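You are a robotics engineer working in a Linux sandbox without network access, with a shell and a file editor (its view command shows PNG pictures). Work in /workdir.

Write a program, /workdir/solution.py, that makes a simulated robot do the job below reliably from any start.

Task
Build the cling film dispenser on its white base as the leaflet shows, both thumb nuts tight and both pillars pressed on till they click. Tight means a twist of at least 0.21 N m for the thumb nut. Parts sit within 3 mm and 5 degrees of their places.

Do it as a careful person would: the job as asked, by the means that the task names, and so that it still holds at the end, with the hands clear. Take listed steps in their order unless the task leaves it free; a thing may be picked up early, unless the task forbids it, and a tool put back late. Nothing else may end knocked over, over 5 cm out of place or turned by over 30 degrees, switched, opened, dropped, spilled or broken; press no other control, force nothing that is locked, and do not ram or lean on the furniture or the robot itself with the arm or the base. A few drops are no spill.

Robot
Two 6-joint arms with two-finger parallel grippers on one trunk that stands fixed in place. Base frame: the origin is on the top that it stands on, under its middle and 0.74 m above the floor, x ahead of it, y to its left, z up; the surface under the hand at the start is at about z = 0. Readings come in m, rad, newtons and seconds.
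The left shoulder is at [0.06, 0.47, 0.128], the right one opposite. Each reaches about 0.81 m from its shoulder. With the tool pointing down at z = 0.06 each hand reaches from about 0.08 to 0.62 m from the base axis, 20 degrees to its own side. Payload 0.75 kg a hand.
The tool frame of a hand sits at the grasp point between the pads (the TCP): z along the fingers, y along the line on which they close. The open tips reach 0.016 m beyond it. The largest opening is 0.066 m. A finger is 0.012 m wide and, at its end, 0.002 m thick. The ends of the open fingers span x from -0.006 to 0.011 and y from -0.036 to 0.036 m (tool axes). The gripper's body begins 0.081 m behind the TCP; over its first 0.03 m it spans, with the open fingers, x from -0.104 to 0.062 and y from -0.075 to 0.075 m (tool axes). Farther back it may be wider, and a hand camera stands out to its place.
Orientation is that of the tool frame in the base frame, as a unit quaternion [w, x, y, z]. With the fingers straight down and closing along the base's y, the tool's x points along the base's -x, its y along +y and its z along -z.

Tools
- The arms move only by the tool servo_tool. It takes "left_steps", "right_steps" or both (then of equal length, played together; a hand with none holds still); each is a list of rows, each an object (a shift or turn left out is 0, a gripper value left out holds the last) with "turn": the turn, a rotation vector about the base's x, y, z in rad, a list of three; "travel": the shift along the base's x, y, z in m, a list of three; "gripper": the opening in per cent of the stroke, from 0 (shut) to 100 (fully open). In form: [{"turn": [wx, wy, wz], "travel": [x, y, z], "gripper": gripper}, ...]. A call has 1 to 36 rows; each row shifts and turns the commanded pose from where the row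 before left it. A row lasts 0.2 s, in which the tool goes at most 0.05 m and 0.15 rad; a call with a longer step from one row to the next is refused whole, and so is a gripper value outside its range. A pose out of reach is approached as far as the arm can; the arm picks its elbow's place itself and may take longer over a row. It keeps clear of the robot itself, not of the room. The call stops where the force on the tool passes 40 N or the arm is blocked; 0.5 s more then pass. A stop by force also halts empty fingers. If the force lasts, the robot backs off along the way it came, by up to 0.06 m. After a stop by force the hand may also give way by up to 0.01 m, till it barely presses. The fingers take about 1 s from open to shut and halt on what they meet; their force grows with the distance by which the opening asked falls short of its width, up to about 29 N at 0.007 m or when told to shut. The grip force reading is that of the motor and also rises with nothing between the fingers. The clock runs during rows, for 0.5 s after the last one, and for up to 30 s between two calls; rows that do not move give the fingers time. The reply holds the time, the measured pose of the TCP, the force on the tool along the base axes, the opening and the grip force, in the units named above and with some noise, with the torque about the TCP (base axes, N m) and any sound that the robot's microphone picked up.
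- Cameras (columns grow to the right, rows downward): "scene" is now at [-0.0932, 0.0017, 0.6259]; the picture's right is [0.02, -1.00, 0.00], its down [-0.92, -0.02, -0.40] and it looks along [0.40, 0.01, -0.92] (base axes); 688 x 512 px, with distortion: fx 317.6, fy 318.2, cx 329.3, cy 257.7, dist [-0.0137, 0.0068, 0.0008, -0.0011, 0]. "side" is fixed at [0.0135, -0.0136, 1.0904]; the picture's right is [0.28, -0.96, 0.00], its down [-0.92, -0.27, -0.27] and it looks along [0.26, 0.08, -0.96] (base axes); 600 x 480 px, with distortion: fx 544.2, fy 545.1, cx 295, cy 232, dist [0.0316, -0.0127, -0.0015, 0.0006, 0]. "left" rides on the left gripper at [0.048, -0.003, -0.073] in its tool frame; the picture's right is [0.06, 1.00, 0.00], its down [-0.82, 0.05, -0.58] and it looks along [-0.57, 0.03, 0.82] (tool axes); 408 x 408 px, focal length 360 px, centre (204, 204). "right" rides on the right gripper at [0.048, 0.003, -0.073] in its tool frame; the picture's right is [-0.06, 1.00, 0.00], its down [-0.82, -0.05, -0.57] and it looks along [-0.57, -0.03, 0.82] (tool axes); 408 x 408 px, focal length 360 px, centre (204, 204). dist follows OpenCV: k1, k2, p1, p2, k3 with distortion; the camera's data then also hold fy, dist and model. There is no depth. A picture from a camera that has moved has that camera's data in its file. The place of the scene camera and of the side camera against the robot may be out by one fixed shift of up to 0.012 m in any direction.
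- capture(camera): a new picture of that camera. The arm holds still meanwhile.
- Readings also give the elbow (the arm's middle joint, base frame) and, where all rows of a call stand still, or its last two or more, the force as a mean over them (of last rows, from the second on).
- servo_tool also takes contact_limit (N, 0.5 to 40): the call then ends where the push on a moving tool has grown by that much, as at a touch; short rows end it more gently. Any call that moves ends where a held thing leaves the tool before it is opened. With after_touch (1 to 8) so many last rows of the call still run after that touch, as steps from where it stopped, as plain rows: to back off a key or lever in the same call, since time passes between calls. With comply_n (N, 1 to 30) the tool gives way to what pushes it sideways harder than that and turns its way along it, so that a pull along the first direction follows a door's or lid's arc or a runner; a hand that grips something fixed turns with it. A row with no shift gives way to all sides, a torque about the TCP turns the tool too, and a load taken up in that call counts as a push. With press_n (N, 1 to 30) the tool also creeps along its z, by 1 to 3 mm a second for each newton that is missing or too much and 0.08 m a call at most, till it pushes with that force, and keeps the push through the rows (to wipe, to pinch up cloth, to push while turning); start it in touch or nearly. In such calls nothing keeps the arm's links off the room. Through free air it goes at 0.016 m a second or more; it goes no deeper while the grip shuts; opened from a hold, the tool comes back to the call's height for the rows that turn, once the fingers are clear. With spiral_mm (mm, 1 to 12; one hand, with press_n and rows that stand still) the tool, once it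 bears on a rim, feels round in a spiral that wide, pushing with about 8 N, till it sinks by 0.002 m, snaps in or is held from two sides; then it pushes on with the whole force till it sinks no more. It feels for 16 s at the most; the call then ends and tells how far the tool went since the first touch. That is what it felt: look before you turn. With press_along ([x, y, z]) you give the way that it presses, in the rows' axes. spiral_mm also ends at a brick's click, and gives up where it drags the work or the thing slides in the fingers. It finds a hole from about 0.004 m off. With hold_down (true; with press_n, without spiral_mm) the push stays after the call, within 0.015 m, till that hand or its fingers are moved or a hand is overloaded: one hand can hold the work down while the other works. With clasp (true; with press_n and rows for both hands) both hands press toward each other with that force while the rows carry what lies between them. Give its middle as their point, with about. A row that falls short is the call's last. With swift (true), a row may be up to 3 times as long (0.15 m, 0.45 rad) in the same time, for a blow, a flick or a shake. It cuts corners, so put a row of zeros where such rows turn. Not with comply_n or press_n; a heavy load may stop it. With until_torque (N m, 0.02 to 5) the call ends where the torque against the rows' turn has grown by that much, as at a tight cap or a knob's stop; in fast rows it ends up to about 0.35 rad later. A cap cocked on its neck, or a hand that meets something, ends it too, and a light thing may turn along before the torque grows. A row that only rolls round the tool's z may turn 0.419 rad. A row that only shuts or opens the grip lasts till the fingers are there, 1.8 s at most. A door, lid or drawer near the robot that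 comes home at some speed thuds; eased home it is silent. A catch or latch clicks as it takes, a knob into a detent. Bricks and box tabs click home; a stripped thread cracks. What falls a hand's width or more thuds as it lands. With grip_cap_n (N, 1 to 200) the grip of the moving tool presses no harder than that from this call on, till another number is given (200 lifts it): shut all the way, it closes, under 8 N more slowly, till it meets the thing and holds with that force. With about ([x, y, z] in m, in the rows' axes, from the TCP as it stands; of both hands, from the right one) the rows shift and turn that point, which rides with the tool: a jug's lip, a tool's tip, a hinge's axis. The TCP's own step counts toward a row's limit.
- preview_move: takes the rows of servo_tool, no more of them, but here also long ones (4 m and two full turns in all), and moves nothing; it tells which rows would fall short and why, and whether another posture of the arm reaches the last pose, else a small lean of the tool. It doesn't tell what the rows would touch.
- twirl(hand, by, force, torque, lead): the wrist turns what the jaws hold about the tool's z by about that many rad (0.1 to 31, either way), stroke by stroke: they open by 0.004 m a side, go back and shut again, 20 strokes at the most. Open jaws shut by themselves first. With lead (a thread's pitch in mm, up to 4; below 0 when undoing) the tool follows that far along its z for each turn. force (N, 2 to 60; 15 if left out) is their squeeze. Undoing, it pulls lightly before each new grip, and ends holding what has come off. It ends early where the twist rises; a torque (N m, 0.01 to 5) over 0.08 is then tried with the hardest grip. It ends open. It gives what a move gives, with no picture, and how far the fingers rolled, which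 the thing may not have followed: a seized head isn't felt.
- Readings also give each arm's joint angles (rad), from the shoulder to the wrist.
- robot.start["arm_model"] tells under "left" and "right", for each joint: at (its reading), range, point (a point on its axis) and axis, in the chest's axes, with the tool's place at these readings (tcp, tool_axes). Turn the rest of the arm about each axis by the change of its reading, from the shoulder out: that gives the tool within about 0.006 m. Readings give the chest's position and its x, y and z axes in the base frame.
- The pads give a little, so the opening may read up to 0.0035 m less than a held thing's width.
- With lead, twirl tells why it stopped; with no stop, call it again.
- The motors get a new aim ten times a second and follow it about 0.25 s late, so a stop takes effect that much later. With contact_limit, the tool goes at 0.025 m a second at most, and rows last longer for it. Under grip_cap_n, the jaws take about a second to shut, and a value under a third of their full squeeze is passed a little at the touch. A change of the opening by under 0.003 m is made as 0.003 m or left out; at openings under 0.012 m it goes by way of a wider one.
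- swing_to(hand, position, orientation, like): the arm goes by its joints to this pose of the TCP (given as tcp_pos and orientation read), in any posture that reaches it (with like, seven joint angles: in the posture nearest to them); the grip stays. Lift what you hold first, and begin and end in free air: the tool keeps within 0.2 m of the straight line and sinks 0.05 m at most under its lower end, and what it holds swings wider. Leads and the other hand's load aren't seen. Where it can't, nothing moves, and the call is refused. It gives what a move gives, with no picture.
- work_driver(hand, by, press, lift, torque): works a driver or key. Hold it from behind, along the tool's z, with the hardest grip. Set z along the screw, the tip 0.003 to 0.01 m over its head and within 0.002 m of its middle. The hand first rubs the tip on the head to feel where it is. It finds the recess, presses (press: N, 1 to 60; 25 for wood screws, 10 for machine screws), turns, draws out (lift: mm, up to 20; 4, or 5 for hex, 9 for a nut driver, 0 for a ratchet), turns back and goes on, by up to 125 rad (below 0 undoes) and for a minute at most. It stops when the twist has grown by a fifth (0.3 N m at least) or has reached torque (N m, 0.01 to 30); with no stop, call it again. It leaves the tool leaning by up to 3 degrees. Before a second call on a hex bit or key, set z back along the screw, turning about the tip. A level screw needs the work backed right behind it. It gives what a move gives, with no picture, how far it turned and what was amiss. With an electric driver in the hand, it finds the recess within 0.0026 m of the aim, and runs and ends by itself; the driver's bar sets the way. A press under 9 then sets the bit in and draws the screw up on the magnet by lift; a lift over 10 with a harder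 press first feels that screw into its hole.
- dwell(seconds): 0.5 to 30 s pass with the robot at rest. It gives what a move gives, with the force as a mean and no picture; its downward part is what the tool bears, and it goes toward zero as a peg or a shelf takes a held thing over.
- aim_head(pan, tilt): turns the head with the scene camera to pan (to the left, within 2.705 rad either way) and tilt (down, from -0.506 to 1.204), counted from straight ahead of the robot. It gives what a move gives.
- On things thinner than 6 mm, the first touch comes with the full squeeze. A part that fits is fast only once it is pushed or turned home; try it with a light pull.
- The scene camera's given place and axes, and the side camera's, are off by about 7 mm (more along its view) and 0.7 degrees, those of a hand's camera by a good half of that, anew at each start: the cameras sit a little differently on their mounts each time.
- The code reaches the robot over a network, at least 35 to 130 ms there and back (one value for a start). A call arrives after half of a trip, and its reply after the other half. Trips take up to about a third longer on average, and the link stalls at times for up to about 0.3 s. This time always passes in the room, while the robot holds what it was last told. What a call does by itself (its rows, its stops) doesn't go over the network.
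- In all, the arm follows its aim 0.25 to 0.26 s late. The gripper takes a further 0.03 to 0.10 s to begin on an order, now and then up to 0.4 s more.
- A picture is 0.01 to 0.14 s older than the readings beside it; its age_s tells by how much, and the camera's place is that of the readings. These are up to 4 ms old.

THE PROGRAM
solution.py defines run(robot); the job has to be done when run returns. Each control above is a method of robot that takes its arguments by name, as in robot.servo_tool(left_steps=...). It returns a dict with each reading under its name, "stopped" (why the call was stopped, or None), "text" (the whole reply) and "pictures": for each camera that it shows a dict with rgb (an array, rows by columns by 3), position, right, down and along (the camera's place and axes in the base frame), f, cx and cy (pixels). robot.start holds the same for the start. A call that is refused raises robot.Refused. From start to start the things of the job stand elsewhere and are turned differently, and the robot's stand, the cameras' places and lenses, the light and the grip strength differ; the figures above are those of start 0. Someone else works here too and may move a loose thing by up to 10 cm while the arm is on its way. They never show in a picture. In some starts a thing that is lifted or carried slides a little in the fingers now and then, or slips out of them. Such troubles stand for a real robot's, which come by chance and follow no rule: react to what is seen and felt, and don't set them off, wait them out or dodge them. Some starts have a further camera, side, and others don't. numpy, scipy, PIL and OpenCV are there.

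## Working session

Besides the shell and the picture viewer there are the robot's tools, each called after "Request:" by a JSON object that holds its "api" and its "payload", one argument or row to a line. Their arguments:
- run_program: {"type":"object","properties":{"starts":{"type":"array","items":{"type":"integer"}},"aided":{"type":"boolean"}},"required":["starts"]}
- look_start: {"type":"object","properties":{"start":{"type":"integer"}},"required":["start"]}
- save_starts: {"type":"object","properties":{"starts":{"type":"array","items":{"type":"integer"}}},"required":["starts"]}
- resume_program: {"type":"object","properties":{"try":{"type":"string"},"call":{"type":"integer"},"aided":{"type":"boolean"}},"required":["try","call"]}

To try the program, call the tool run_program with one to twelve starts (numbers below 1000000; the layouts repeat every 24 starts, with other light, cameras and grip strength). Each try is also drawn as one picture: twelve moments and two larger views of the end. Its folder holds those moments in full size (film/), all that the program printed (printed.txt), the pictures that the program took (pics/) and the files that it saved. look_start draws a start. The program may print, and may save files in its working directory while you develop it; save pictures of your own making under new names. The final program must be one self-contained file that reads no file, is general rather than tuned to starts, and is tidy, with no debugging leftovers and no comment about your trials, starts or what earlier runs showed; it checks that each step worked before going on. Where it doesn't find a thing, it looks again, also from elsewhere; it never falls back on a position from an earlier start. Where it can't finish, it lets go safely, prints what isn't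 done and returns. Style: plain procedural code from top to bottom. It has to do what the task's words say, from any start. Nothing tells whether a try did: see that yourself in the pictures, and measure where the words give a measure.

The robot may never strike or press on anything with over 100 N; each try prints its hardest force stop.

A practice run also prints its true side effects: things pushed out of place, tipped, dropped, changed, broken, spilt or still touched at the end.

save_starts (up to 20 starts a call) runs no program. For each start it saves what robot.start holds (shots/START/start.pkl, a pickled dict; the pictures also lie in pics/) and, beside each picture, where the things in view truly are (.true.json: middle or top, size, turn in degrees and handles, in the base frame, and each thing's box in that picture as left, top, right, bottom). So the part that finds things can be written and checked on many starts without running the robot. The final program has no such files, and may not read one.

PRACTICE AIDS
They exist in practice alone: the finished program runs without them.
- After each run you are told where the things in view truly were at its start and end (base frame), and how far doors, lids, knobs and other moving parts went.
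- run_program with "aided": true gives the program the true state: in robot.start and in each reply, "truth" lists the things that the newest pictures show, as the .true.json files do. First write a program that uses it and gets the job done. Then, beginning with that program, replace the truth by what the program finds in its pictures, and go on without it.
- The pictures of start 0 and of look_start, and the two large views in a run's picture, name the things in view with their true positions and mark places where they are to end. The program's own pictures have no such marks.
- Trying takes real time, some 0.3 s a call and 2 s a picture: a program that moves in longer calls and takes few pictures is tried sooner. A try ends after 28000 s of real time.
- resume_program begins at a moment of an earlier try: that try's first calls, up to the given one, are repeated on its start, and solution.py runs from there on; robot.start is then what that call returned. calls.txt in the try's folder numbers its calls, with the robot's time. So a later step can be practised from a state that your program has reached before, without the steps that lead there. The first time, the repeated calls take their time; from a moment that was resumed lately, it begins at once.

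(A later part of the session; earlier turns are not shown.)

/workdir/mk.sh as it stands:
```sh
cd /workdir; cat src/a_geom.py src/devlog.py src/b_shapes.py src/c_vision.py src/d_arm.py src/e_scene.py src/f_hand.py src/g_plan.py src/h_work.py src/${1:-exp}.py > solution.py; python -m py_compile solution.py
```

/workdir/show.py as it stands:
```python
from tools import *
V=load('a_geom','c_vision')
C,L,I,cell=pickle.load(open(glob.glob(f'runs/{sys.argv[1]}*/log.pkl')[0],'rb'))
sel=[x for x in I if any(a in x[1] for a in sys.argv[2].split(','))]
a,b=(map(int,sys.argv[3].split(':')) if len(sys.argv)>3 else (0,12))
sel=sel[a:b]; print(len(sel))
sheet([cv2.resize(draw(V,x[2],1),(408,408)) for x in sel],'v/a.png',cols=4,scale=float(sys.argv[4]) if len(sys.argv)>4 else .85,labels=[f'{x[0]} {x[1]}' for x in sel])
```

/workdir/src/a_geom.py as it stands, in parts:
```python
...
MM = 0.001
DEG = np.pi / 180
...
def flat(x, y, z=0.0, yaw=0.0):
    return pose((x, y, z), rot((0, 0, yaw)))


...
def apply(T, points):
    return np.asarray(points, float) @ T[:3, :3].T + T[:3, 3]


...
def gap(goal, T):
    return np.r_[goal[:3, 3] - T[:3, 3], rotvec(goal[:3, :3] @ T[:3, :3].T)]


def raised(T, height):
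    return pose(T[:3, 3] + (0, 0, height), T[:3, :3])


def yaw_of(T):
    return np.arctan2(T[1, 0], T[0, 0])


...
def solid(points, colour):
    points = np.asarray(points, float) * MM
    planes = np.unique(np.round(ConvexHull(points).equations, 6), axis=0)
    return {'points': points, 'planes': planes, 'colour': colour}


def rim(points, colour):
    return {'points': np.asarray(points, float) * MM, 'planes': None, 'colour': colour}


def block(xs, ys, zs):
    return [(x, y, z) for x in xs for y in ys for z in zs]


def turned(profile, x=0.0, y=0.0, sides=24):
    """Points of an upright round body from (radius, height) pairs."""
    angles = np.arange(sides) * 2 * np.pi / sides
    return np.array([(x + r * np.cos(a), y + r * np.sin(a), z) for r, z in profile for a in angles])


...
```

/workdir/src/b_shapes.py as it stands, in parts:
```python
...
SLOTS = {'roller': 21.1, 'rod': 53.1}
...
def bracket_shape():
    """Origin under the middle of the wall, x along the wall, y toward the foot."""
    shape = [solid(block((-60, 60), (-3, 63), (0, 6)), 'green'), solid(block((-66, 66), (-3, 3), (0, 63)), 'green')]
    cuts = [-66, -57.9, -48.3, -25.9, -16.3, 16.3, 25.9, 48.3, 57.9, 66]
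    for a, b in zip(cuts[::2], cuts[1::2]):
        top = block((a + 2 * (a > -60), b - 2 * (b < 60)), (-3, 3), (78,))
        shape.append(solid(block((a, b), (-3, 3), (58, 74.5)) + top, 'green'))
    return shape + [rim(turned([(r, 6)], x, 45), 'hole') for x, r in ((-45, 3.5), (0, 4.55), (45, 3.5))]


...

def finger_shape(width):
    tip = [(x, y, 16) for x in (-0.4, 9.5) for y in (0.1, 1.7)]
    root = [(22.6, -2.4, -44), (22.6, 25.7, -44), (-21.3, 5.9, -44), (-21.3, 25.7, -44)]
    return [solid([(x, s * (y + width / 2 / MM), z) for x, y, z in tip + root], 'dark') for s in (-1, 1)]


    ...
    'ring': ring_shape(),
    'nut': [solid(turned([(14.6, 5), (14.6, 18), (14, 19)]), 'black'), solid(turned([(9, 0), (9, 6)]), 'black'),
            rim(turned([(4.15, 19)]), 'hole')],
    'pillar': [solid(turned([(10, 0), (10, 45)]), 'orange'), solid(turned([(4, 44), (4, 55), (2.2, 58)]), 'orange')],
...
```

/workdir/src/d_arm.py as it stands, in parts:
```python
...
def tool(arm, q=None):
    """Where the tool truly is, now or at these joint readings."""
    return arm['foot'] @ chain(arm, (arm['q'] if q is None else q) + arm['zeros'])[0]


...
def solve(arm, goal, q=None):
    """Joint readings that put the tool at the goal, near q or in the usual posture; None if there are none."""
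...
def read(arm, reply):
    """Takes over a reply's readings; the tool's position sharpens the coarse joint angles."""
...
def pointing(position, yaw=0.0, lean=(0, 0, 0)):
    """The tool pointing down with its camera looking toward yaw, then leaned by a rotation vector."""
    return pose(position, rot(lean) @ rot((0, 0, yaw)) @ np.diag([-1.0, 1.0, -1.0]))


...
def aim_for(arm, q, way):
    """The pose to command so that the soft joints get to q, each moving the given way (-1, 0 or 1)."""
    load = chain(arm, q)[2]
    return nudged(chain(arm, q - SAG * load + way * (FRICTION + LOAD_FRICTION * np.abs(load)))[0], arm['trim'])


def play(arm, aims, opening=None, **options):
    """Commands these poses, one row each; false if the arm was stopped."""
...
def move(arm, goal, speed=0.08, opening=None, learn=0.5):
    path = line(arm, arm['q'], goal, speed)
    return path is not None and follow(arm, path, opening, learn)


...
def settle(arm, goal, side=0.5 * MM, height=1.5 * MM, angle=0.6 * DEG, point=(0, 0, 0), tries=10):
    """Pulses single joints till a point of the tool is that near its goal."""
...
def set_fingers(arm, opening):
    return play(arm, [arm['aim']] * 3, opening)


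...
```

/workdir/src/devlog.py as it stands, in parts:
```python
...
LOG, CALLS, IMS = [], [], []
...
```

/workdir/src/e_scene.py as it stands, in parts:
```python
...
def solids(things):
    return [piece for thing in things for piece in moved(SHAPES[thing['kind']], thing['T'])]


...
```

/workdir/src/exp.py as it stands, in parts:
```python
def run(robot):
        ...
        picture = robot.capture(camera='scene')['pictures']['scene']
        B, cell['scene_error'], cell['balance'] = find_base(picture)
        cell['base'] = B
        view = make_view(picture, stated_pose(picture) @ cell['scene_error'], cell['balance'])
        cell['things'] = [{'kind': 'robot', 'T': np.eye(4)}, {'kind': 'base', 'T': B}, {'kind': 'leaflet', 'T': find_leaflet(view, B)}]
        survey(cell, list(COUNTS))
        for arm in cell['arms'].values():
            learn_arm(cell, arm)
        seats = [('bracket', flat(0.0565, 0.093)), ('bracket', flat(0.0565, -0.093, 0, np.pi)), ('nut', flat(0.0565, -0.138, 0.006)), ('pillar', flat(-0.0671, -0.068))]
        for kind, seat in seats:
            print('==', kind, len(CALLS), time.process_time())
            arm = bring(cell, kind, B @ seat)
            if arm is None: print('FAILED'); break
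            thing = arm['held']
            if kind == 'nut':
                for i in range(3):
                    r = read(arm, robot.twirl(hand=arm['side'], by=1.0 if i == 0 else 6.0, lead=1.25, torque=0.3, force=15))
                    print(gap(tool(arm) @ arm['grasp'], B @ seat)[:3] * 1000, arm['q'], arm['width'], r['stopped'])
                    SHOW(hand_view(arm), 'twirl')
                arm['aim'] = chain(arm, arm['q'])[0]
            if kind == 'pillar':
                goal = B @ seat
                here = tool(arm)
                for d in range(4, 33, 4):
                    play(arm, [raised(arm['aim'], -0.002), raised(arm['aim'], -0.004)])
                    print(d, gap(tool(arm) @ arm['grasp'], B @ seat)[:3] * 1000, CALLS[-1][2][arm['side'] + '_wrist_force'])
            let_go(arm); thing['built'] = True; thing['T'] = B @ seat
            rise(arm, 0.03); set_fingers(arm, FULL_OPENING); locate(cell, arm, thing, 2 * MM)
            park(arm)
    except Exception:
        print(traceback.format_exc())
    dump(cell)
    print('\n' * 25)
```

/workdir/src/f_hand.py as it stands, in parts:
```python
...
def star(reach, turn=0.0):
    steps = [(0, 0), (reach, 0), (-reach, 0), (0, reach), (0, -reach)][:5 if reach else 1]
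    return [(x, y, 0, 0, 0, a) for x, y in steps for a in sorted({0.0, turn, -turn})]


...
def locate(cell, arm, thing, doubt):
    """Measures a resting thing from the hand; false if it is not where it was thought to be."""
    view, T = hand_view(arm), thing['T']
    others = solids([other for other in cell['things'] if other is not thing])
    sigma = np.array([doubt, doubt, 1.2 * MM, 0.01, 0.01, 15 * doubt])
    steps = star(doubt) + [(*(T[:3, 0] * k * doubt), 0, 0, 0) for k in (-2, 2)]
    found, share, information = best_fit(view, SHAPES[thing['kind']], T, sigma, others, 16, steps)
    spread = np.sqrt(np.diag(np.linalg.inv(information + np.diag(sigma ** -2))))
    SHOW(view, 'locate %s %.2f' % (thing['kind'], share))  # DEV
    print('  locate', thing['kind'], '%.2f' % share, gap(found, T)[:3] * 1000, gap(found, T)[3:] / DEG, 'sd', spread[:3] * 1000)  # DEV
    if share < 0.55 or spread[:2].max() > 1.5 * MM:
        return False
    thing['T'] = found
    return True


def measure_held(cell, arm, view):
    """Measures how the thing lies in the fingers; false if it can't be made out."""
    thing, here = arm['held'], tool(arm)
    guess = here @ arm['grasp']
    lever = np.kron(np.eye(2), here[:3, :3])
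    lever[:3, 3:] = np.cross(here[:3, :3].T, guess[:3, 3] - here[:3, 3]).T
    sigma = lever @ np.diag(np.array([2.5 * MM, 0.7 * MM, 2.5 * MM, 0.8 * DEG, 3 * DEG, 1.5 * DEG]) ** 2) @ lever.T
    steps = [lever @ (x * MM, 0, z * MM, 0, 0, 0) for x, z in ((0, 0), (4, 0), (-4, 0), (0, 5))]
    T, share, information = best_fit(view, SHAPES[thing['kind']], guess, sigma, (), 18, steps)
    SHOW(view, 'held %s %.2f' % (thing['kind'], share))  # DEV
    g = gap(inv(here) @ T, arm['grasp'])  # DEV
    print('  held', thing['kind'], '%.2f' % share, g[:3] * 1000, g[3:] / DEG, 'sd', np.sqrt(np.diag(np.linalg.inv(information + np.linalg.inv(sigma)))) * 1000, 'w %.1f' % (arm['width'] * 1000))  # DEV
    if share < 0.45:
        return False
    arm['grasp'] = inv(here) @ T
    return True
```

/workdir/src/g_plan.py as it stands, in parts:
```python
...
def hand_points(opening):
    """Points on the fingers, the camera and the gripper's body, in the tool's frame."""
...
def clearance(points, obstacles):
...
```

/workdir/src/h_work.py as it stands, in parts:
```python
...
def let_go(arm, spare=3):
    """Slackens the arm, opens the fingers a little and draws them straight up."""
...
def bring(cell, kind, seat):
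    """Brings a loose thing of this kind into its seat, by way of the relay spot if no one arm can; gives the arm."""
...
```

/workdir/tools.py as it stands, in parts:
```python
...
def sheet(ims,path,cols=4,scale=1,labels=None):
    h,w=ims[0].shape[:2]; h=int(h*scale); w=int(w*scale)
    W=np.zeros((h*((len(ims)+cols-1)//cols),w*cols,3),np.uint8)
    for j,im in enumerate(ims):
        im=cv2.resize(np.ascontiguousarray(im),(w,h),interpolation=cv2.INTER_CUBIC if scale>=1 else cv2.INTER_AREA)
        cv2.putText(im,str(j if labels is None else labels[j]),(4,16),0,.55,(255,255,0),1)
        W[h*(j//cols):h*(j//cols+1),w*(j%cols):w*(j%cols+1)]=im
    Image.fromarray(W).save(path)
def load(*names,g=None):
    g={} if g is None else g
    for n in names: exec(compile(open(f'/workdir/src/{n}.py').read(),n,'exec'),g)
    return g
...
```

Request:
{"api": "run_program", "payload": {
  "starts": [0]
}}

```text
start 0: the program ran to its end; ended at 364 s after 169 calls; force stops 0; side effects: none; picture: runs/010_start0/film.png
truly, at the start (base frame, m): side bracket middle [0.371, -0.148, 0.039], turned 87.0 degrees; side bracket middle [0.374, -0.319, 0.039], turned -124.0 degrees; cup ring middle [0.195, -0.322, 0.018], turned -72.0 degrees; roller middle [0.328, 0.403, 0.026], turned -89.0 degrees; guide rod middle [0.273, 0.402, 0.026], turned -89.0 degrees; roller middle [0.39, 0.404, 0.026], turned -89.0 degrees; guide rod middle [0.445, 0.404, 0.026], turned -89.0 degrees; narrow film roll middle [0.518, 0.405, 0.037], turned -89.0 degrees; thumb nut middle [0.067, -0.061, 0.01], turned -98.0 degrees; pillar middle [0.255, -0.105, 0.029], turned -73.0 degrees; thumb nut middle [0.072, -0.112, 0.01], turned -83.0 degrees; pillar middle [0.314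, -0.227, 0.029], turned -95.0 degrees; roller rack middle [0.401, 0.404, 0.016], turned -89.0 degrees; leaflet middle [0.568, -0.097, 0.133], turned -91.0 degrees; ring stand middle [0.195, -0.322, 0.007], turned -72.0 degrees
truly, at the end (base frame, m): side bracket middle [0.366, 0.223, 0.049], turned 90.0 degrees; side bracket middle [0.367, -0.023, 0.049], turned -90.0 degrees; cup ring middle [0.195, -0.322, 0.018], turned -72.0 degrees; roller middle [0.328, 0.403, 0.026], turned -89.0 degrees; guide rod middle [0.273, 0.402, 0.026], turned -89.0 degrees; roller middle [0.39, 0.404, 0.026], turned -89.0 degrees; guide rod middle [0.445, 0.404, 0.026], turned -89.0 degrees; narrow film roll middle [0.518, 0.405, 0.037], turned -89.0 degrees; thumb nut middle [0.067, -0.061, 0.01], turned -98.0 degrees; pillar middle [0.255, -0.105, 0.029], turned -73.0 degrees; thumb nut middle [0.366, -0.038, 0.033], turned -144.0 degrees; pillar middle [0.242, 0.032, 0.039], turned -68.0 degrees; roller rack middle [0.401, 0.404, 0.016], turned -89.0 degrees; ring stand middle [0.195, -0.322, 0.007], turned -72.0 degrees
-1.38  1.01] [0.06 0.05 0.7 ] sd [0.23 0.3  0.67]
  gripped nut w 28.1 [ 0.21  0.35 -0.28]
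  held nut 0.70 [-2.   -0.    1.57] [ 0.26 -4.08  0.09] sd [ 0.19  0.21  0.34 12.94 12.52 23.91] w 28.1
  held nut 0.76 [-0.04 -0.16 -0.43] [-0.   -1.1  -0.03] sd [ 0.16  0.24  0.41 13.59 10.93 24.37] w 28.1
  base right 0.91 [-0.29 -0.91  1.01] [ 0.04 -0.18  0.  ]
   lower 10.2 [ 0.82  0.97 11.41] [ 0.08 -0.08 -0.05]
   lower 1.2 [0.54 0.68 6.27] [ 0.3  -0.19 -0.21]
   >> 120 twirl ['stopped: the force on the tool changed by as much as was asked; the commanded pose is now the measured one', 'fingers rolled: 0.297', 'strokes: 1']
[ 3.27  1.72 42.22] [ 0.97  0.74  0.93 -0.01  1.52  0.84] 0.0661 the force on the tool changed by as much as was asked; the commanded pose is now the measured one
   >> 122 twirl ['fingers rolled: 0.0', 'strokes: 0', 'stopped: the jaws are shut, and hold nothing']
[ 3.39  1.98 45.56] [ 0.97  0.74  0.92 -0.01  1.53  0.84] 0.0 the jaws are shut, and hold nothing
   >> 124 twirl ['fingers rolled: 0.0', 'strokes: 0', 'stopped: the jaws are shut, and hold nothing']
[ 3.36  2.06 45.24] [ 0.97  0.74  0.92 -0.01  1.53  0.84] 0.0 the jaws are shut, and hold nothing
  locate nut 0.65 [ 1.84 -0.12  0.68] [-0.04  0.08 -0.03] sd [0.28 0.26 1.1 ]
== pillar 133 21.036538658
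survey [('pillar', [260.0, -115.0], 0), ('pillar', [320.0, -238.0], 0)]
carry right pillar cost 0.0 lean 0.0 q [0.77 0.15 2.06 0.02 0.9  0.01] [ 1.23  0.71  1.11  0.02  1.3  -0.06]
  locate pillar 1.00 [ 0.89  0.72 -0.56] [ 0.23  0.04 -0.11] sd [0.27 0.3  0.73]
  gripped pillar w 18.6 [ 0.22  0.74 -0.29]
  held pillar 0.95 [-0.41 -0.04  0.99] [-0.03  0.36  0.01] sd [ 0.26  0.28  0.82  8.19  8.36 25.49] w 18.3
  held pillar 0.81 [-0.15 -0.1   0.35] [0.05 0.24 0.08] sd [ 0.32  0.43  0.83 10.25  7.02 25.68] w 18.3
  base right 0.95 [-0.03  0.38 -0.51] [-0.09  0.17  0.13]
   lower 8.7 [-0.02 -0.37 10.44] [0.13 0.18 0.07]
   lower -0.3 [ 0.01 -0.05  0.61] [0.12 0.19 0.07]
   lower -3.0 [ 0.4   0.17 -0.43] [ 0.3   0.11 -0.08]
4 [ 0.54  0.76 -0.5 ] [1.1, 2.0, 8.8]
8 [ 0.6   1.13 -0.74] [1.0, 0.7, 13.8]
   >> 157 servo_tool ['heard: snap']
12 [ 0.66  1.65 -1.84] [-0.3, -2.6, 11.9]
16 [ 0.48  1.3  -2.16] [-0.5, -4.0, 17.7]
20 [ 0.54  1.5  -2.18] [-3.1, -8.6, 21.6]
24 [ 0.87  2.02 -2.71] [-3.6, -9.5, 23.1]
28 [ 0.96  2.21 -3.08] [-4.6, -14.7, 24.5]
32 [ 1.25  4.38 -5.71] [-4.1, -12.2, 24.8]
  locate pillar 0.85 [ 0.   -0.1  -0.78] [ 0.11 -0.02  0.08] sd [0.35 0.46 0.9 ]
```

```bash
cd /workdir && cat runs/010_start0/printed.txt | head -82; python show.py 010 locate,held,twirl 0:16
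```

```text
survey [('ring', [199.0, -332.0], 108), ('bracket', [396.0, -305.0], 146), ('bracket', [374.0, -188.0], -3), ('pillar', [320.0, -238.0], 0), ('pillar', [260.0, -115.0], 0), ('nut', [77.0, -121.0], 0), ('nut', [71.0, -71.0], 0), ('rod', [453.0, 398.0], 90), ('rod', [281.0, 392.0], 90), ('film', [525.0, 400.0], 91), ('roller', [335.0, 393.0], 90), ('roller', [398.0, 394.0], 90)]
  base left 0.91 [-5.42 17.66 -1.86] [0.61 1.54 2.58]
  base left 0.92 [1.37 0.68 2.33] [-0.39 -0.78  0.04]
  base left 0.94 [ 0.63 -1.21  1.02] [-0.46  0.43  0.01]
  base left 0.92 [-0.47  1.76 -1.57] [ 0.4  -0.25 -0.11]
  base left 0.91 [-0.08 -0.26  0.15] [-0.25 -0.29 -0.17]
  base left 0.94 [ 0.76  0.04 -0.11] [ 0.23 -0.19  0.05]
  base left 0.95 [-0.05 -0.04  0.1 ] [-0.02 -0.06 -0.04]
  base left 0.92 [-0.13 -0.08  0.09] [0.04 0.22 0.01]
left errors [  2.39 -11.38  -0.97  -0.75   6.94  -8.91  -3.86  -1.28 -21.02 -26.45 -30.95  -0.16   0.07   0.25   1.48   0.5   -0.03] misfit [ 3.01 59.25  3.09  3.3   7.67  2.31  0.4   1.6 ]
  base right 0.89 [-7.46 22.76  7.16] [ 1.83 -0.18 -1.37]
  base right 0.95 [ 2.65 -1.59  2.5 ] [ 0.64 -0.73  0.13]
  base right 0.93 [0.46 0.46 0.95] [ 0.41  0.36 -0.15]
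  base right 0.95 [-0.12 -1.33 -1.41] [-0.33 -0.37  0.2 ]
  base right 0.98 [-0.26 -0.14  1.2 ] [ 0.59  0.01 -0.01]
  base right 0.94 [ 0.29  0.18 -0.41] [-0.06 -0.13  0.01]
  base right 0.96 [-0.26 -0.58  1.19] [-0.07  0.12 -0.11]
right errors [ 14.87 -10.35  -0.58   2.46   6.93   9.32  -3.73   2.99 -23.66  33.69 -11.45   0.07  -0.25   0.29  -3.66  -1.08   0.28] misfit [ 6.53 22.8   8.42  8.26  5.07  1.53  7.34]
== bracket 39 12.97558646
survey [('bracket', [395.0, -305.0], 146), ('bracket', [307.0, -216.0], -4)]
carry right bracket cost 1.6 lean 10.0 q [ 0.93  0.05  2.06 -0.17  0.91  1.13] [ 1.12  0.68  1.04 -0.15  1.31  1.18]
  locate bracket 0.97 [ 2.12 -0.09 -0.33] [-0.06  0.21  0.28] sd [0.33 0.17 0.71]
  gripped bracket w 5.5 [-0.55  0.39 -1.24]
  held bracket 0.83 [-0.71  0.62  2.08] [-0.49  0.07  0.06] sd [0.35 0.17 0.52 2.58 6.68 1.25] w 5.5
  held bracket 0.90 [ 0.22 -0.29 -0.75] [ 0.22 -0.14 -0.04] sd [0.29 0.16 0.48 2.46 6.45 1.25] w 5.5
  base right 0.77 [ 0.57 -0.12 -1.62] [ 0.12  0.06 -0.05]
   lower -3.0 [-0.74  1.77 -1.64] [0.12 0.03 0.13]
carry left bracket cost 0.8 lean 0.0 q [1.03 0.68 1.03 0.01 1.46 1.07] [0.72 0.28 1.7  0.02 1.2  0.76]
  locate bracket 0.95 [0.39 0.21 0.26] [ 0.04  0.   -0.18] sd [0.35 0.2  0.76]
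  gripped bracket w 5.5 [ 0.47  0.34 -0.75]
  held bracket 0.80 [-0.11  0.39  1.35] [-0.31  0.11 -0.01] sd [0.34 0.13 0.36 2.02 4.01 1.06] w 5.5
  held bracket 0.87 [-0.15  0.05  0.24] [-0.04 -0.15 -0.02] sd [0.33 0.13 0.33 1.91 5.63 0.92] w 5.5
  base left 0.00 [0. 0. 0.] [0. 0. 0.]
   lower 16.2 [ 0.15  0.53 16.55] [0.21 0.06 0.14]
   lower 7.2 [0.13 0.69 6.86] [ 0.23 -0.06 -0.04]
   lower -1.8 [ 0.08  0.4  -1.1 ] [ 0.13 -0.15 -0.06]
   lower -3.0 [ 0.43  0.09 -3.03] [ 0.06 -0.1  -0.09]
  locate bracket 0.94 [-0.83 -0.13  0.21] [-0.19  0.04 -0.12] sd [0.4  0.21 0.84]
== bracket 78 17.451750941
survey [('bracket', [395.0, -305.0], 146)]
carry right bracket cost 2.7 lean -10.0 q [ 0.58  0.11  1.99 -0.18  0.96  1.3 ] [ 1.06  0.74  0.93 -0.14  1.35  1.1 ]
  locate bracket 0.96 [ 1.4   1.2  -0.55] [0.35 0.08 0.23] sd [0.21 0.32 0.75]
  gripped bracket w 5.5 [-0.21 -0.18  0.07]
  held bracket 0.89 [-0.7  -0.73  2.49] [ 0.6  -0.01  0.03] sd [0.24 0.29 0.37 3.14 2.76 1.09] w 5.5
  held bracket 0.88 [-0.09  0.    0.22] [-0.01 -0.13  0.09] sd [0.33 0.14 0.37 1.99 3.59 1.16] w 5.5
  base right 0.85 [-0.38  0.62  0.14] [ 0.06 -0.04 -0.08]
   lower 16.2 [ 0.05 -0.45 14.77] [-0.12  0.07  0.12]
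   lower 7.2 [0.16 0.21 6.51] [-0.01  0.15  0.24]
   lower -1.8 [ 0.05 -0.43 -1.11] [-0.16  0.14  0.21]
   lower -3.0 [ 0.22  0.19 -2.66] [0.07 0.04 0.18]
  locate bracket 0.96 [-0.87  0.31 -0.33] [0.31 0.04 0.19] sd [0.48 0.23 0.89]
== nut 104 19.628517615
survey [('nut', [76.0, -121.0], 0), ('nut', [71.0, -71.0], 0)]
carry right nut cost 5.0 lean 0.0 q [ 1.56  0.23  2.02  0.01  0.86 -0.51] [ 0.96  0.69  1.17  0.02  1.25 -0.33]
  locate nut 0.69 [ 2.69 -1.38  1.01] [0.06 0.05 0.7 ] sd [0.23 0.3  0.67]
  gripped nut w 28.1 [ 0.21  0.35 -0.28]
  held nut 0.70 [-2.   -0.    1.57] [ 0.26 -4.08  0.09] sd [ 0.19  0.21  0.34 12.94 12.52 23.91] w 28.1
  held nut 0.76 [-0.04 -0.16 -0.43] [-0.   -1.1  -0.03] sd [ 0.16  0.24  0.41 13.59 10.93 24.37] w 28.1
  base right 0.91 [-0.29 -0.91  1.01] [ 0.04 -0.18  0.  ]
   lower 10.2 [ 0.82  0.97 11.41] [ 0.08 -0.08 -0.05]
   lower 1.2 [0.54 0.68 6.27] [ 0.3  -0.19 -0.21]
   >> 120 twirl ['stopped: the force on the tool changed by as much as was asked; the commanded pose is now the measured one', 'fingers rolled: 0.297', 'strokes: 1']
[ 3.27  1.72 42.22] [ 0.97  0.74  0.93 -0.01  1.52  0.84] 0.0661 the force on the tool changed by as much as was asked; the commanded pose is now the measured one
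   >> 122 twirl ['fingers rolled: 0.0', 'strokes: 0', 'stopped: the jaws are shut, and hold nothing']
[ 3.39  1.98 45.56] [ 0.97  0.74  0.92 -0.01  1.53  0.84] 0.0 the jaws are shut, and hold nothing
   >> 124 twirl ['fingers rolled: 0.0', 'strokes: 0', 'stopped: the jaws are shut, and hold nothing']
[ 3.36  2.06 45.24] [ 0.97  0.74  0.92 -0.01  1.53  0.84] 0.0 the jaws are shut, and hold nothing
  locate nut 0.65 [ 1.84 -0.12  0.68] [-0.04  0.08 -0.03] sd [0.28 0.26 1.1 ]
== pillar 133 21.036538658
survey [('pillar', [260.0, -115.0], 0), ('pillar', [320.0, -238.0], 0)]
carry right pillar cost 0.0 lean 0.0 q [0.77 0.15 2.06 0.02 0.9  0.01] [ 1.23  0.71  1.11  0.02  1.3  -0.06]
  locate pillar 1.00 [ 0.89  0.72 -0.56] [ 0.23  0.04 -0.11] sd [0.27 0.3  0.73]
  gripped pillar w 18.6 [ 0.22  0.74 -0.29]
  held pillar 0.95 [-0.41 -0.04  0.99] [-0.03  0.36  0.01] sd [ 0.26  0.28  0.82  8.19  8.36 25.49] w 18.3
  held pillar 0.81 [-0.15 -0.1   0.35] [0.05 0.24 0.08] sd [ 0.32  0.43  0.83 10.25  7.02 25.68] w 18.3
  base right 0.95 [-0.03  0.38 -0.51] [-0.09  0.17  0.13]
   lower 8.7 [-0.02 -0.37 10.44] [0.13 0.18 0.07]
   lower -0.3 [ 0.01 -0.05  0.61] [0.12 0.19 0.07]
   lower -3.0 [ 0.4   0.17 -0.43] [ 0.3   0.11 -0.08]
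4 [ 0.54  0.76 -0.5 ] [1.1, 2.0, 8.8]
8 [ 0.6   1.13 -0.74] [1.0, 0.7, 13.8]
   >> 157 servo_tool ['heard: snap']
16
```

View /workdir/v/a.png

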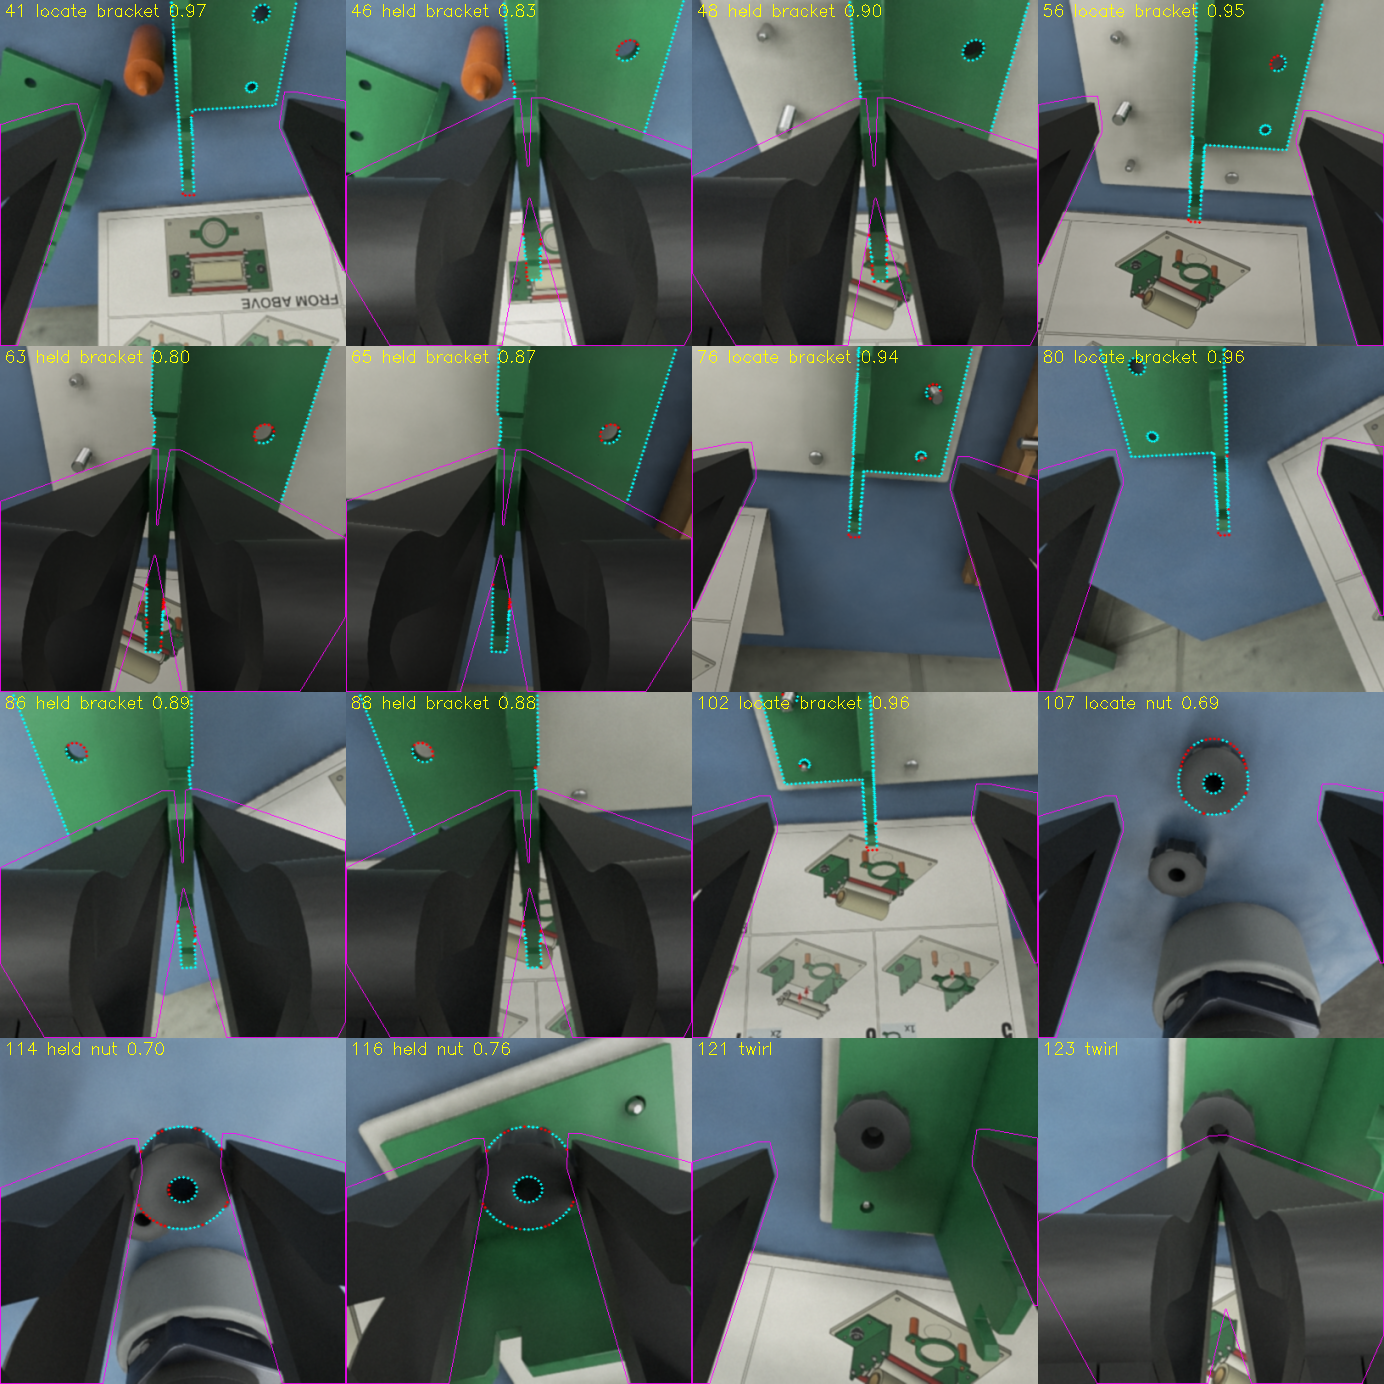

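```bash
cd /workdir
python - <<'EOF'
from tools import *
C,L,I,cell=pickle.load(open('runs/010_start0/log.pkl','rb'))
def raw(n): return list(C[n][2]['pictures'].values())[0]['rgb']
g=lambda im:(255*(im/255.)**.6).astype(np.uint8)
ims=[g(raw(107)[30:166,185:321]),g(raw(114)[95:245,140:290]),g(raw(121)[45:181,145:281]),raw(116)[270:408,135:273],raw(121)[270:408,270:408],raw(80)[110:246,150:286]]
sheet([cv2.resize(i,(450,450),interpolation=cv2.INTER_CUBIC) for i in ims],'v/a.png',cols=3)
EOF
```

```text
(no output)
```

View /workdir/v/a.png

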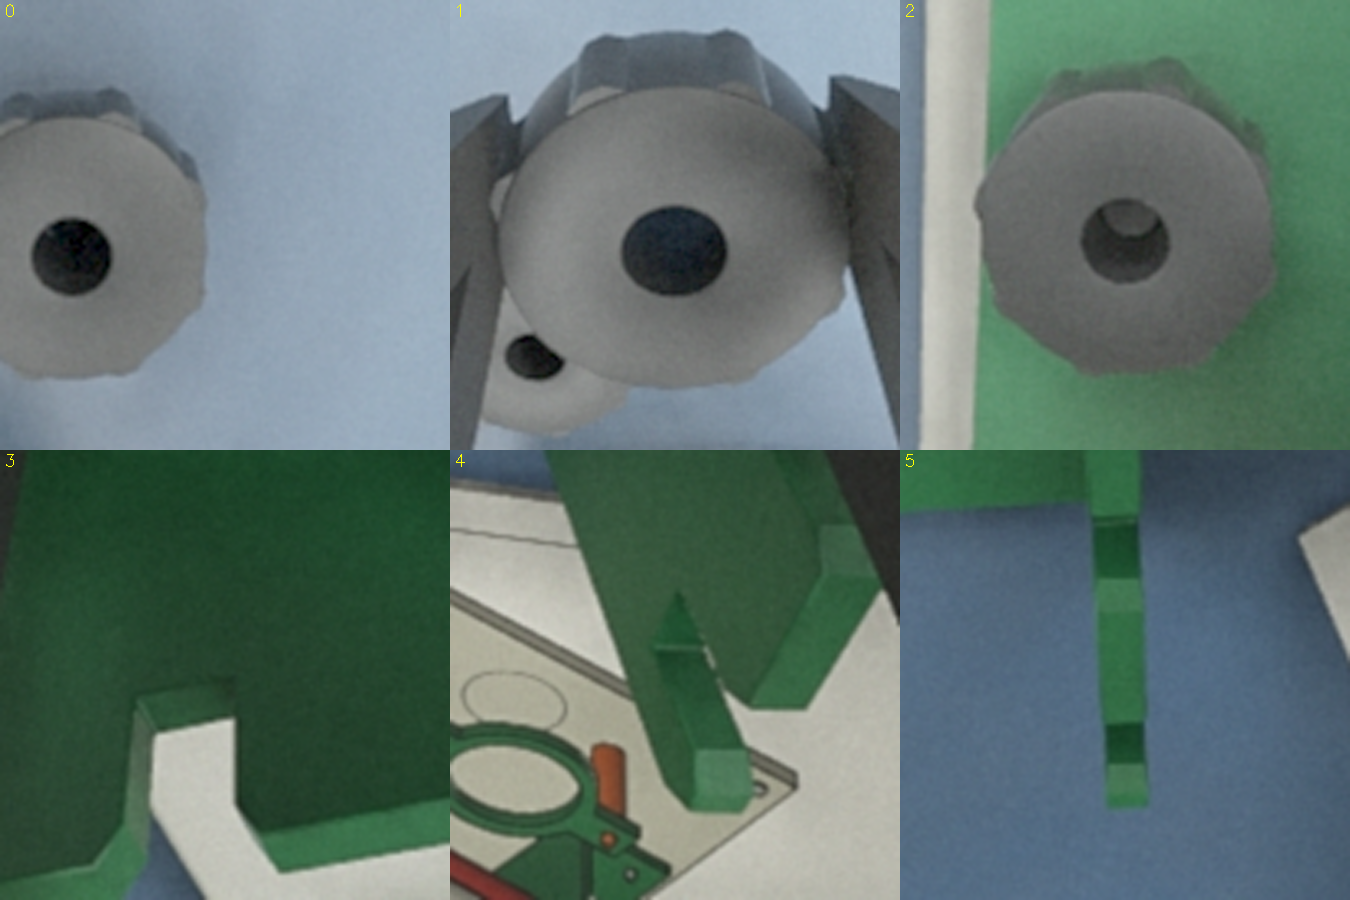

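```bash
cd /workdir && python - <<'EOF'
s=open('/workdir/src/b_shapes.py').read()
s=s.replace("top = block((a + 2 * (a > -60), b - 2 * (b < 60)), (-3, 3), (78,))","top = block((a + 2, b - 2), (-3, 3), (78,))")
s=s.replace("""    'nut': [solid(turned([(14.6, 5), (14.6, 18), (14, 19)]), 'black'), solid(turned([(9, 0), (9, 6)]), 'black'),
            rim(turned([(4.15, 19)]), 'hole')],""","    'nut': nut_shape(),")
s=s.replace("def finger_shape(","""def nut_shape():
    ribs = [solid(turned([(2.4, 5.5), (2.4, 18.3)], x, y, 10), 'black') for x, y, _ in turned([(12.6, 0)], sides=8)]
    return [solid(turned([(14.05, 5), (14.05, 19)], sides=32), 'black'), rim(turned([(4.2, 19)]), 'hole')] + ribs


def finger_shape(""")
open('/workdir/src/b_shapes.py','w').write(s)
s=open('/workdir/src/f_hand.py').read()
s=s.replace("""    steps = star(doubt) + [(*(T[:3, 0] * k * doubt), 0, 0, 0) for k in (-2, 2)]
""","""    steps = star(doubt) + [(*(T[:3, 0] * k * doubt), 0, 0, 0) for k in (-2, 2)]
    if thing['kind'] == 'nut':
        sigma[5], steps = 1.0, star(doubt, 15 * DEG)
""")
s=s.replace("0.8 * DEG, 3 * DEG, 1.5 * DEG]) ** 2)","0.8 * DEG, 3 * DEG, twist]) ** 2)").replace("    lever = np.kron","    twist = (15 if thing['kind'] == 'nut' else 2) * DEG\n    lever = np.kron")
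open('/workdir/src/f_hand.py','w').write(s)
s=open('/workdir/src/exp.py').read()
a=s.index("        seats = "); b=s.index("            let_go(arm); thing")
s=s[:a]+'''        seats = [('bracket', flat(0.0565, 0.093)), ('bracket', flat(0.0565, -0.093, 0, np.pi)), ('nut', flat(0.0565, -0.138, 0.006)),
                 ('pillar', flat(-0.0671, 0.068)), ('pillar', flat(-0.0671, -0.068)), ('ring', flat(-0.0671, 0, 0.045, np.pi / 2))]
        seats += [(k, flat(0.0565 + s * SLOTS[k] * MM, 0, 0.067, np.pi / 2)) for k in ('roller', 'rod') for s in (1, -1)] + [('film', flat(0.0565, 0, 0.1033, np.pi / 2))]
        for kind, seat in seats:
            print('==', kind, len(CALLS), time.process_time())
            arm = bring(cell, kind, B @ seat)
            if arm is None: print('FAILED'); break
            thing = arm['held']; side = arm['side']
            if kind == 'nut':
                P = (B @ seat)[:3, 3] + (0, 0, 0.0275)
                obstacles = solids([t for t in cell['things'] if t['kind'] == 'bracket'])
                print([(y, round(1000 * clearance(apply(pointing(P, y * DEG), hand_points(0.035)), obstacles), 1)) for y in range(30, 151, 10)])
                mid = pointing(P, yaw_of(B) + np.pi / 2)
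                q0 = solve(arm, mid, arm['q'])
                def roll(a, b, step=0.13, **o):
                    n = int(abs(b - a) / step) + 1
                    return play(arm, [aim_for(arm, np.r_[hold[:5], x], np.eye(6)[5] * np.sign(b - a)) for x in np.linspace(a, b, n + 1)[1:]], **o)
                hold = arm['q']
                set_fingers(arm, 0.035); move(arm, mid); settle(arm, mid); hold = arm['q']
                lo, hi = q0[5] - 0.55, q0[5] + 0.55
                for i in range(45):
                    roll(arm['q'][5], lo)
                    if i % 4 == 0:
                        locate(cell, arm, thing, 2 * MM); print('  nut at', gap(thing['T'], B @ seat)[:3] * 1000)
                    set_fingers(arm, 0); m0 = CALLS[-1][2][side + '_moment']
                    ok = roll(lo, hi, until_torque=0.12)
                    print(i, ok, gap(tool(arm), mid)[:3] * 1000, '%.3f' % (hi - arm['q'][5]), m0, CALLS[-1][2][side + '_moment'], arm['width'])
                    if not ok:
                        x = arm['q'][5]
                        for j in range(24):
                            if x > hi:
                                set_fingers(arm, 0.035); roll(arm['q'][5], lo); set_fingers(arm, 0); x = lo
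                            roll(x, x + 0.04); x += 0.04
                            print('    ', j, '%.3f lag %.4f' % (x, x - arm['q'][5]), CALLS[-1][2][side + '_moment'], arm['width'])
                        break
                    set_fingers(arm, 0.035)
            if kind == 'pillar':
                arm['heard'] = ''
                for d in range(4, 37, 4):
                    play(arm, [raised(arm['aim'], -0.002), raised(arm['aim'], -0.004)])
                    print(d, gap(tool(arm) @ arm['grasp'], B @ seat)[:3] * 1000, CALLS[-1][2][arm['side'] + '_wrist_force'])
                    if 'snap' in arm['heard']: break
'''+s[b:]
open('/workdir/src/exp.py','w').write(s)
EOF
bash mk.sh
```

```text
(no output)
```

Request:
{"api": "run_program", "payload": {
  "starts": [1]
}}

```text
start 1: the program ran to its end; ended at 871 s after 450 calls; force stops 0; side effects: none; picture: runs/011_start1/film.png
truly, at the start (base frame, m): side bracket middle [0.361, -0.277, 0.039], turned 85.0 degrees; side bracket middle [0.419, -0.382, 0.039], turned -95.0 degrees; cup ring middle [0.241, -0.492, 0.018], turned -113.0 degrees; roller middle [0.154, 0.248, 0.026], turned -87.0 degrees; guide rod middle [0.099, 0.245, 0.026], turned -87.0 degrees; roller middle [0.215, 0.252, 0.026], turned -87.0 degrees; guide rod middle [0.27, 0.255, 0.026], turned -87.0 degrees; narrow film roll middle [0.343, 0.259, 0.037], turned -87.0 degrees; thumb nut middle [0.194, -0.267, 0.01], turned -99.0 degrees; pillar middle [0.244, -0.28, 0.029], turned -93.0 degrees; thumb nut middle [0.127, -0.287, 0.01], turned -88.0 degrees; pillar middle [0.245, -0.363, 0.029], turned -83.0 degrees; roller rack middle [0.226, 0.252, 0.016], turned -87.0 degrees; leaflet middle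 [0.573, -0.075, 0.133], turned -86.0 degrees; ring stand middle [0.241, -0.492, 0.007], turned -113.0 degrees
truly, at the end (base frame, m): side bracket middle [0.366, 0.073, 0.049], turned 90.0 degrees; side bracket middle [0.365, -0.173, 0.049], turned -90.0 degrees; cup ring middle [0.245, -0.05, 0.066], turned -87.0 degrees; roller middle [0.387, -0.051, 0.077], turned 90.0 degrees; guide rod middle [0.099, 0.245, 0.026], turned -87.0 degrees; roller middle [0.345, -0.05, 0.077], turned 90.0 degrees; guide rod middle [0.271, 0.255, 0.026], turned -87.0 degrees; narrow film roll middle [0.343, 0.259, 0.037], turned -87.0 degrees; thumb nut middle [0.194, -0.267, 0.01], turned -99.0 degrees; pillar middle [0.242, -0.118, 0.039], turned -81.0 degrees; thumb nut middle [0.366, -0.188, 0.026], turned -71.0 degrees; pillar middle [0.242, 0.018, 0.039], turned -39.0 degrees; ring stand middle [0.241, -0.493, 0.007], turned -112.0 degrees; roller rack middle [0.227, 0.252, 0.016], turned -87.0 degrees
5  3.07] sd [0.1  0.32 0.78]
== roller 399 35.974766095
survey [('roller', [204.0, 257.0], 93), ('roller', [142.0, 253.0], 93)]
carry left roller cost 5.0 lean -20.0 q [ 1.25  0.09  2.22 -0.14  1.19 -0.19] [1.   0.73 0.98 0.02 1.06 2.54]
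  locate roller 1.00 [2.14 0.85 1.  ] [-0.14  0.06  0.16] sd [0.05 0.45 0.34]
  gripped roller w 22.8 [-0.45 -0.41 -0.6 ]
  held roller 0.96 [-0.05  0.3   0.08] [-0.05 -0.21  0.06] sd [ 0.13  2.5   0.18  4.82 14.57  0.79] w 22.8
  held roller 0.72 [ 0.   -0.03  0.01] [ 0.    0.07 -0.  ] sd [ 0.05  2.5   0.28  6.25 14.58  1.19] w 22.8
  base left 0.68 [ 0.6  -0.01  0.17] [ 0.02 -0.01 -0.07]
   lower 23.0 [-0.22 -0.93 17.7 ] [ 0.03 -0.02 -0.1 ]
   lower 14.0 [-0.65 -1.08 13.  ] [-0.23  0.13  0.02]
   lower 5.0 [-1.3   0.22  1.16] [0.24 0.34 0.02]
   lower -3.0 [-0.31 -2.14 -0.81] [-0.45 -0.23 -0.3 ]
  locate roller 0.73 [-0.17 -2.17  0.08] [ 0.05 -0.06 -0.03] sd [0.08 0.53 0.59]
== roller 425 40.367964128
survey [('roller', [204.0, 257.0], 93)]
carry left roller cost 4.3 lean -20.0 q [ 1.07  0.15  2.14 -0.21  1.2  -0.34] [ 1.07  0.64  1.15 -0.01  0.99  2.61]
  locate roller 1.00 [1.95 0.55 1.22] [-0.06  0.11  0.22] sd [0.05 0.47 0.34]
  gripped roller w 22.8 [-0.04 -0.37  0.2 ]
  held roller 0.93 [-0.21  0.29  0.44] [-0.05 -0.29  0.06] sd [ 0.13  2.5   0.19  4.89 14.58  0.79] w 22.8
  held roller 0.75 [ 0.03 -0.02 -0.06] [ 0.01  0.09 -0.04] sd [ 0.05  2.5   0.25  5.69 14.57  1.04] w 22.8
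  base left 0.00 [0. 0. 0.] [0. 0. 0.]
   lower 23.0 [-0.14  1.57 20.42] [ 0.12  0.34 -0.  ]
   lower 14.0 [-0.72  0.49 12.61] [0.17 0.52 0.04]
   lower 5.0 [ 0.05 -0.39  2.51] [ 0.08  0.12 -0.02]
   lower -3.0 [-0.16 -1.14 -0.36] [-0.3  -0.04 -0.14]
  locate roller 0.75 [-0.01 -0.72  0.4 ] [ 0.08 -0.04  0.11] sd [0.07 0.54 0.6 ]
== rod 450 43.381606324
survey [('rod', [260.0, 264.0], 93), ('rod', [87.0, 253.0], 93)]
Traceback (most recent call last):
  File "solution.py", line 1071, in run
    arm = bring(cell, kind, B @ seat)
  File "solution.py", line 1044, in bring
    if not carry(cell, arm, thing, plan, 0.0):
           ~~~~~^^^^^^^^^^^^^^^^^^^^^^^^^^^^^
  File "solution.py", line 1020, in carry
    print('carry', arm['side'], thing['kind'], 'cost %.1f' % plan[0], 'lean', (grip[:3, 2] / DEG)[0].round(), 'q', solve(arm, thing['T'] @ grip), solve(arm, seat @ grip))  # DEV
                                                                               ~~~~^^^^^^^
TypeError: 'NoneType' object is not subscriptable
```

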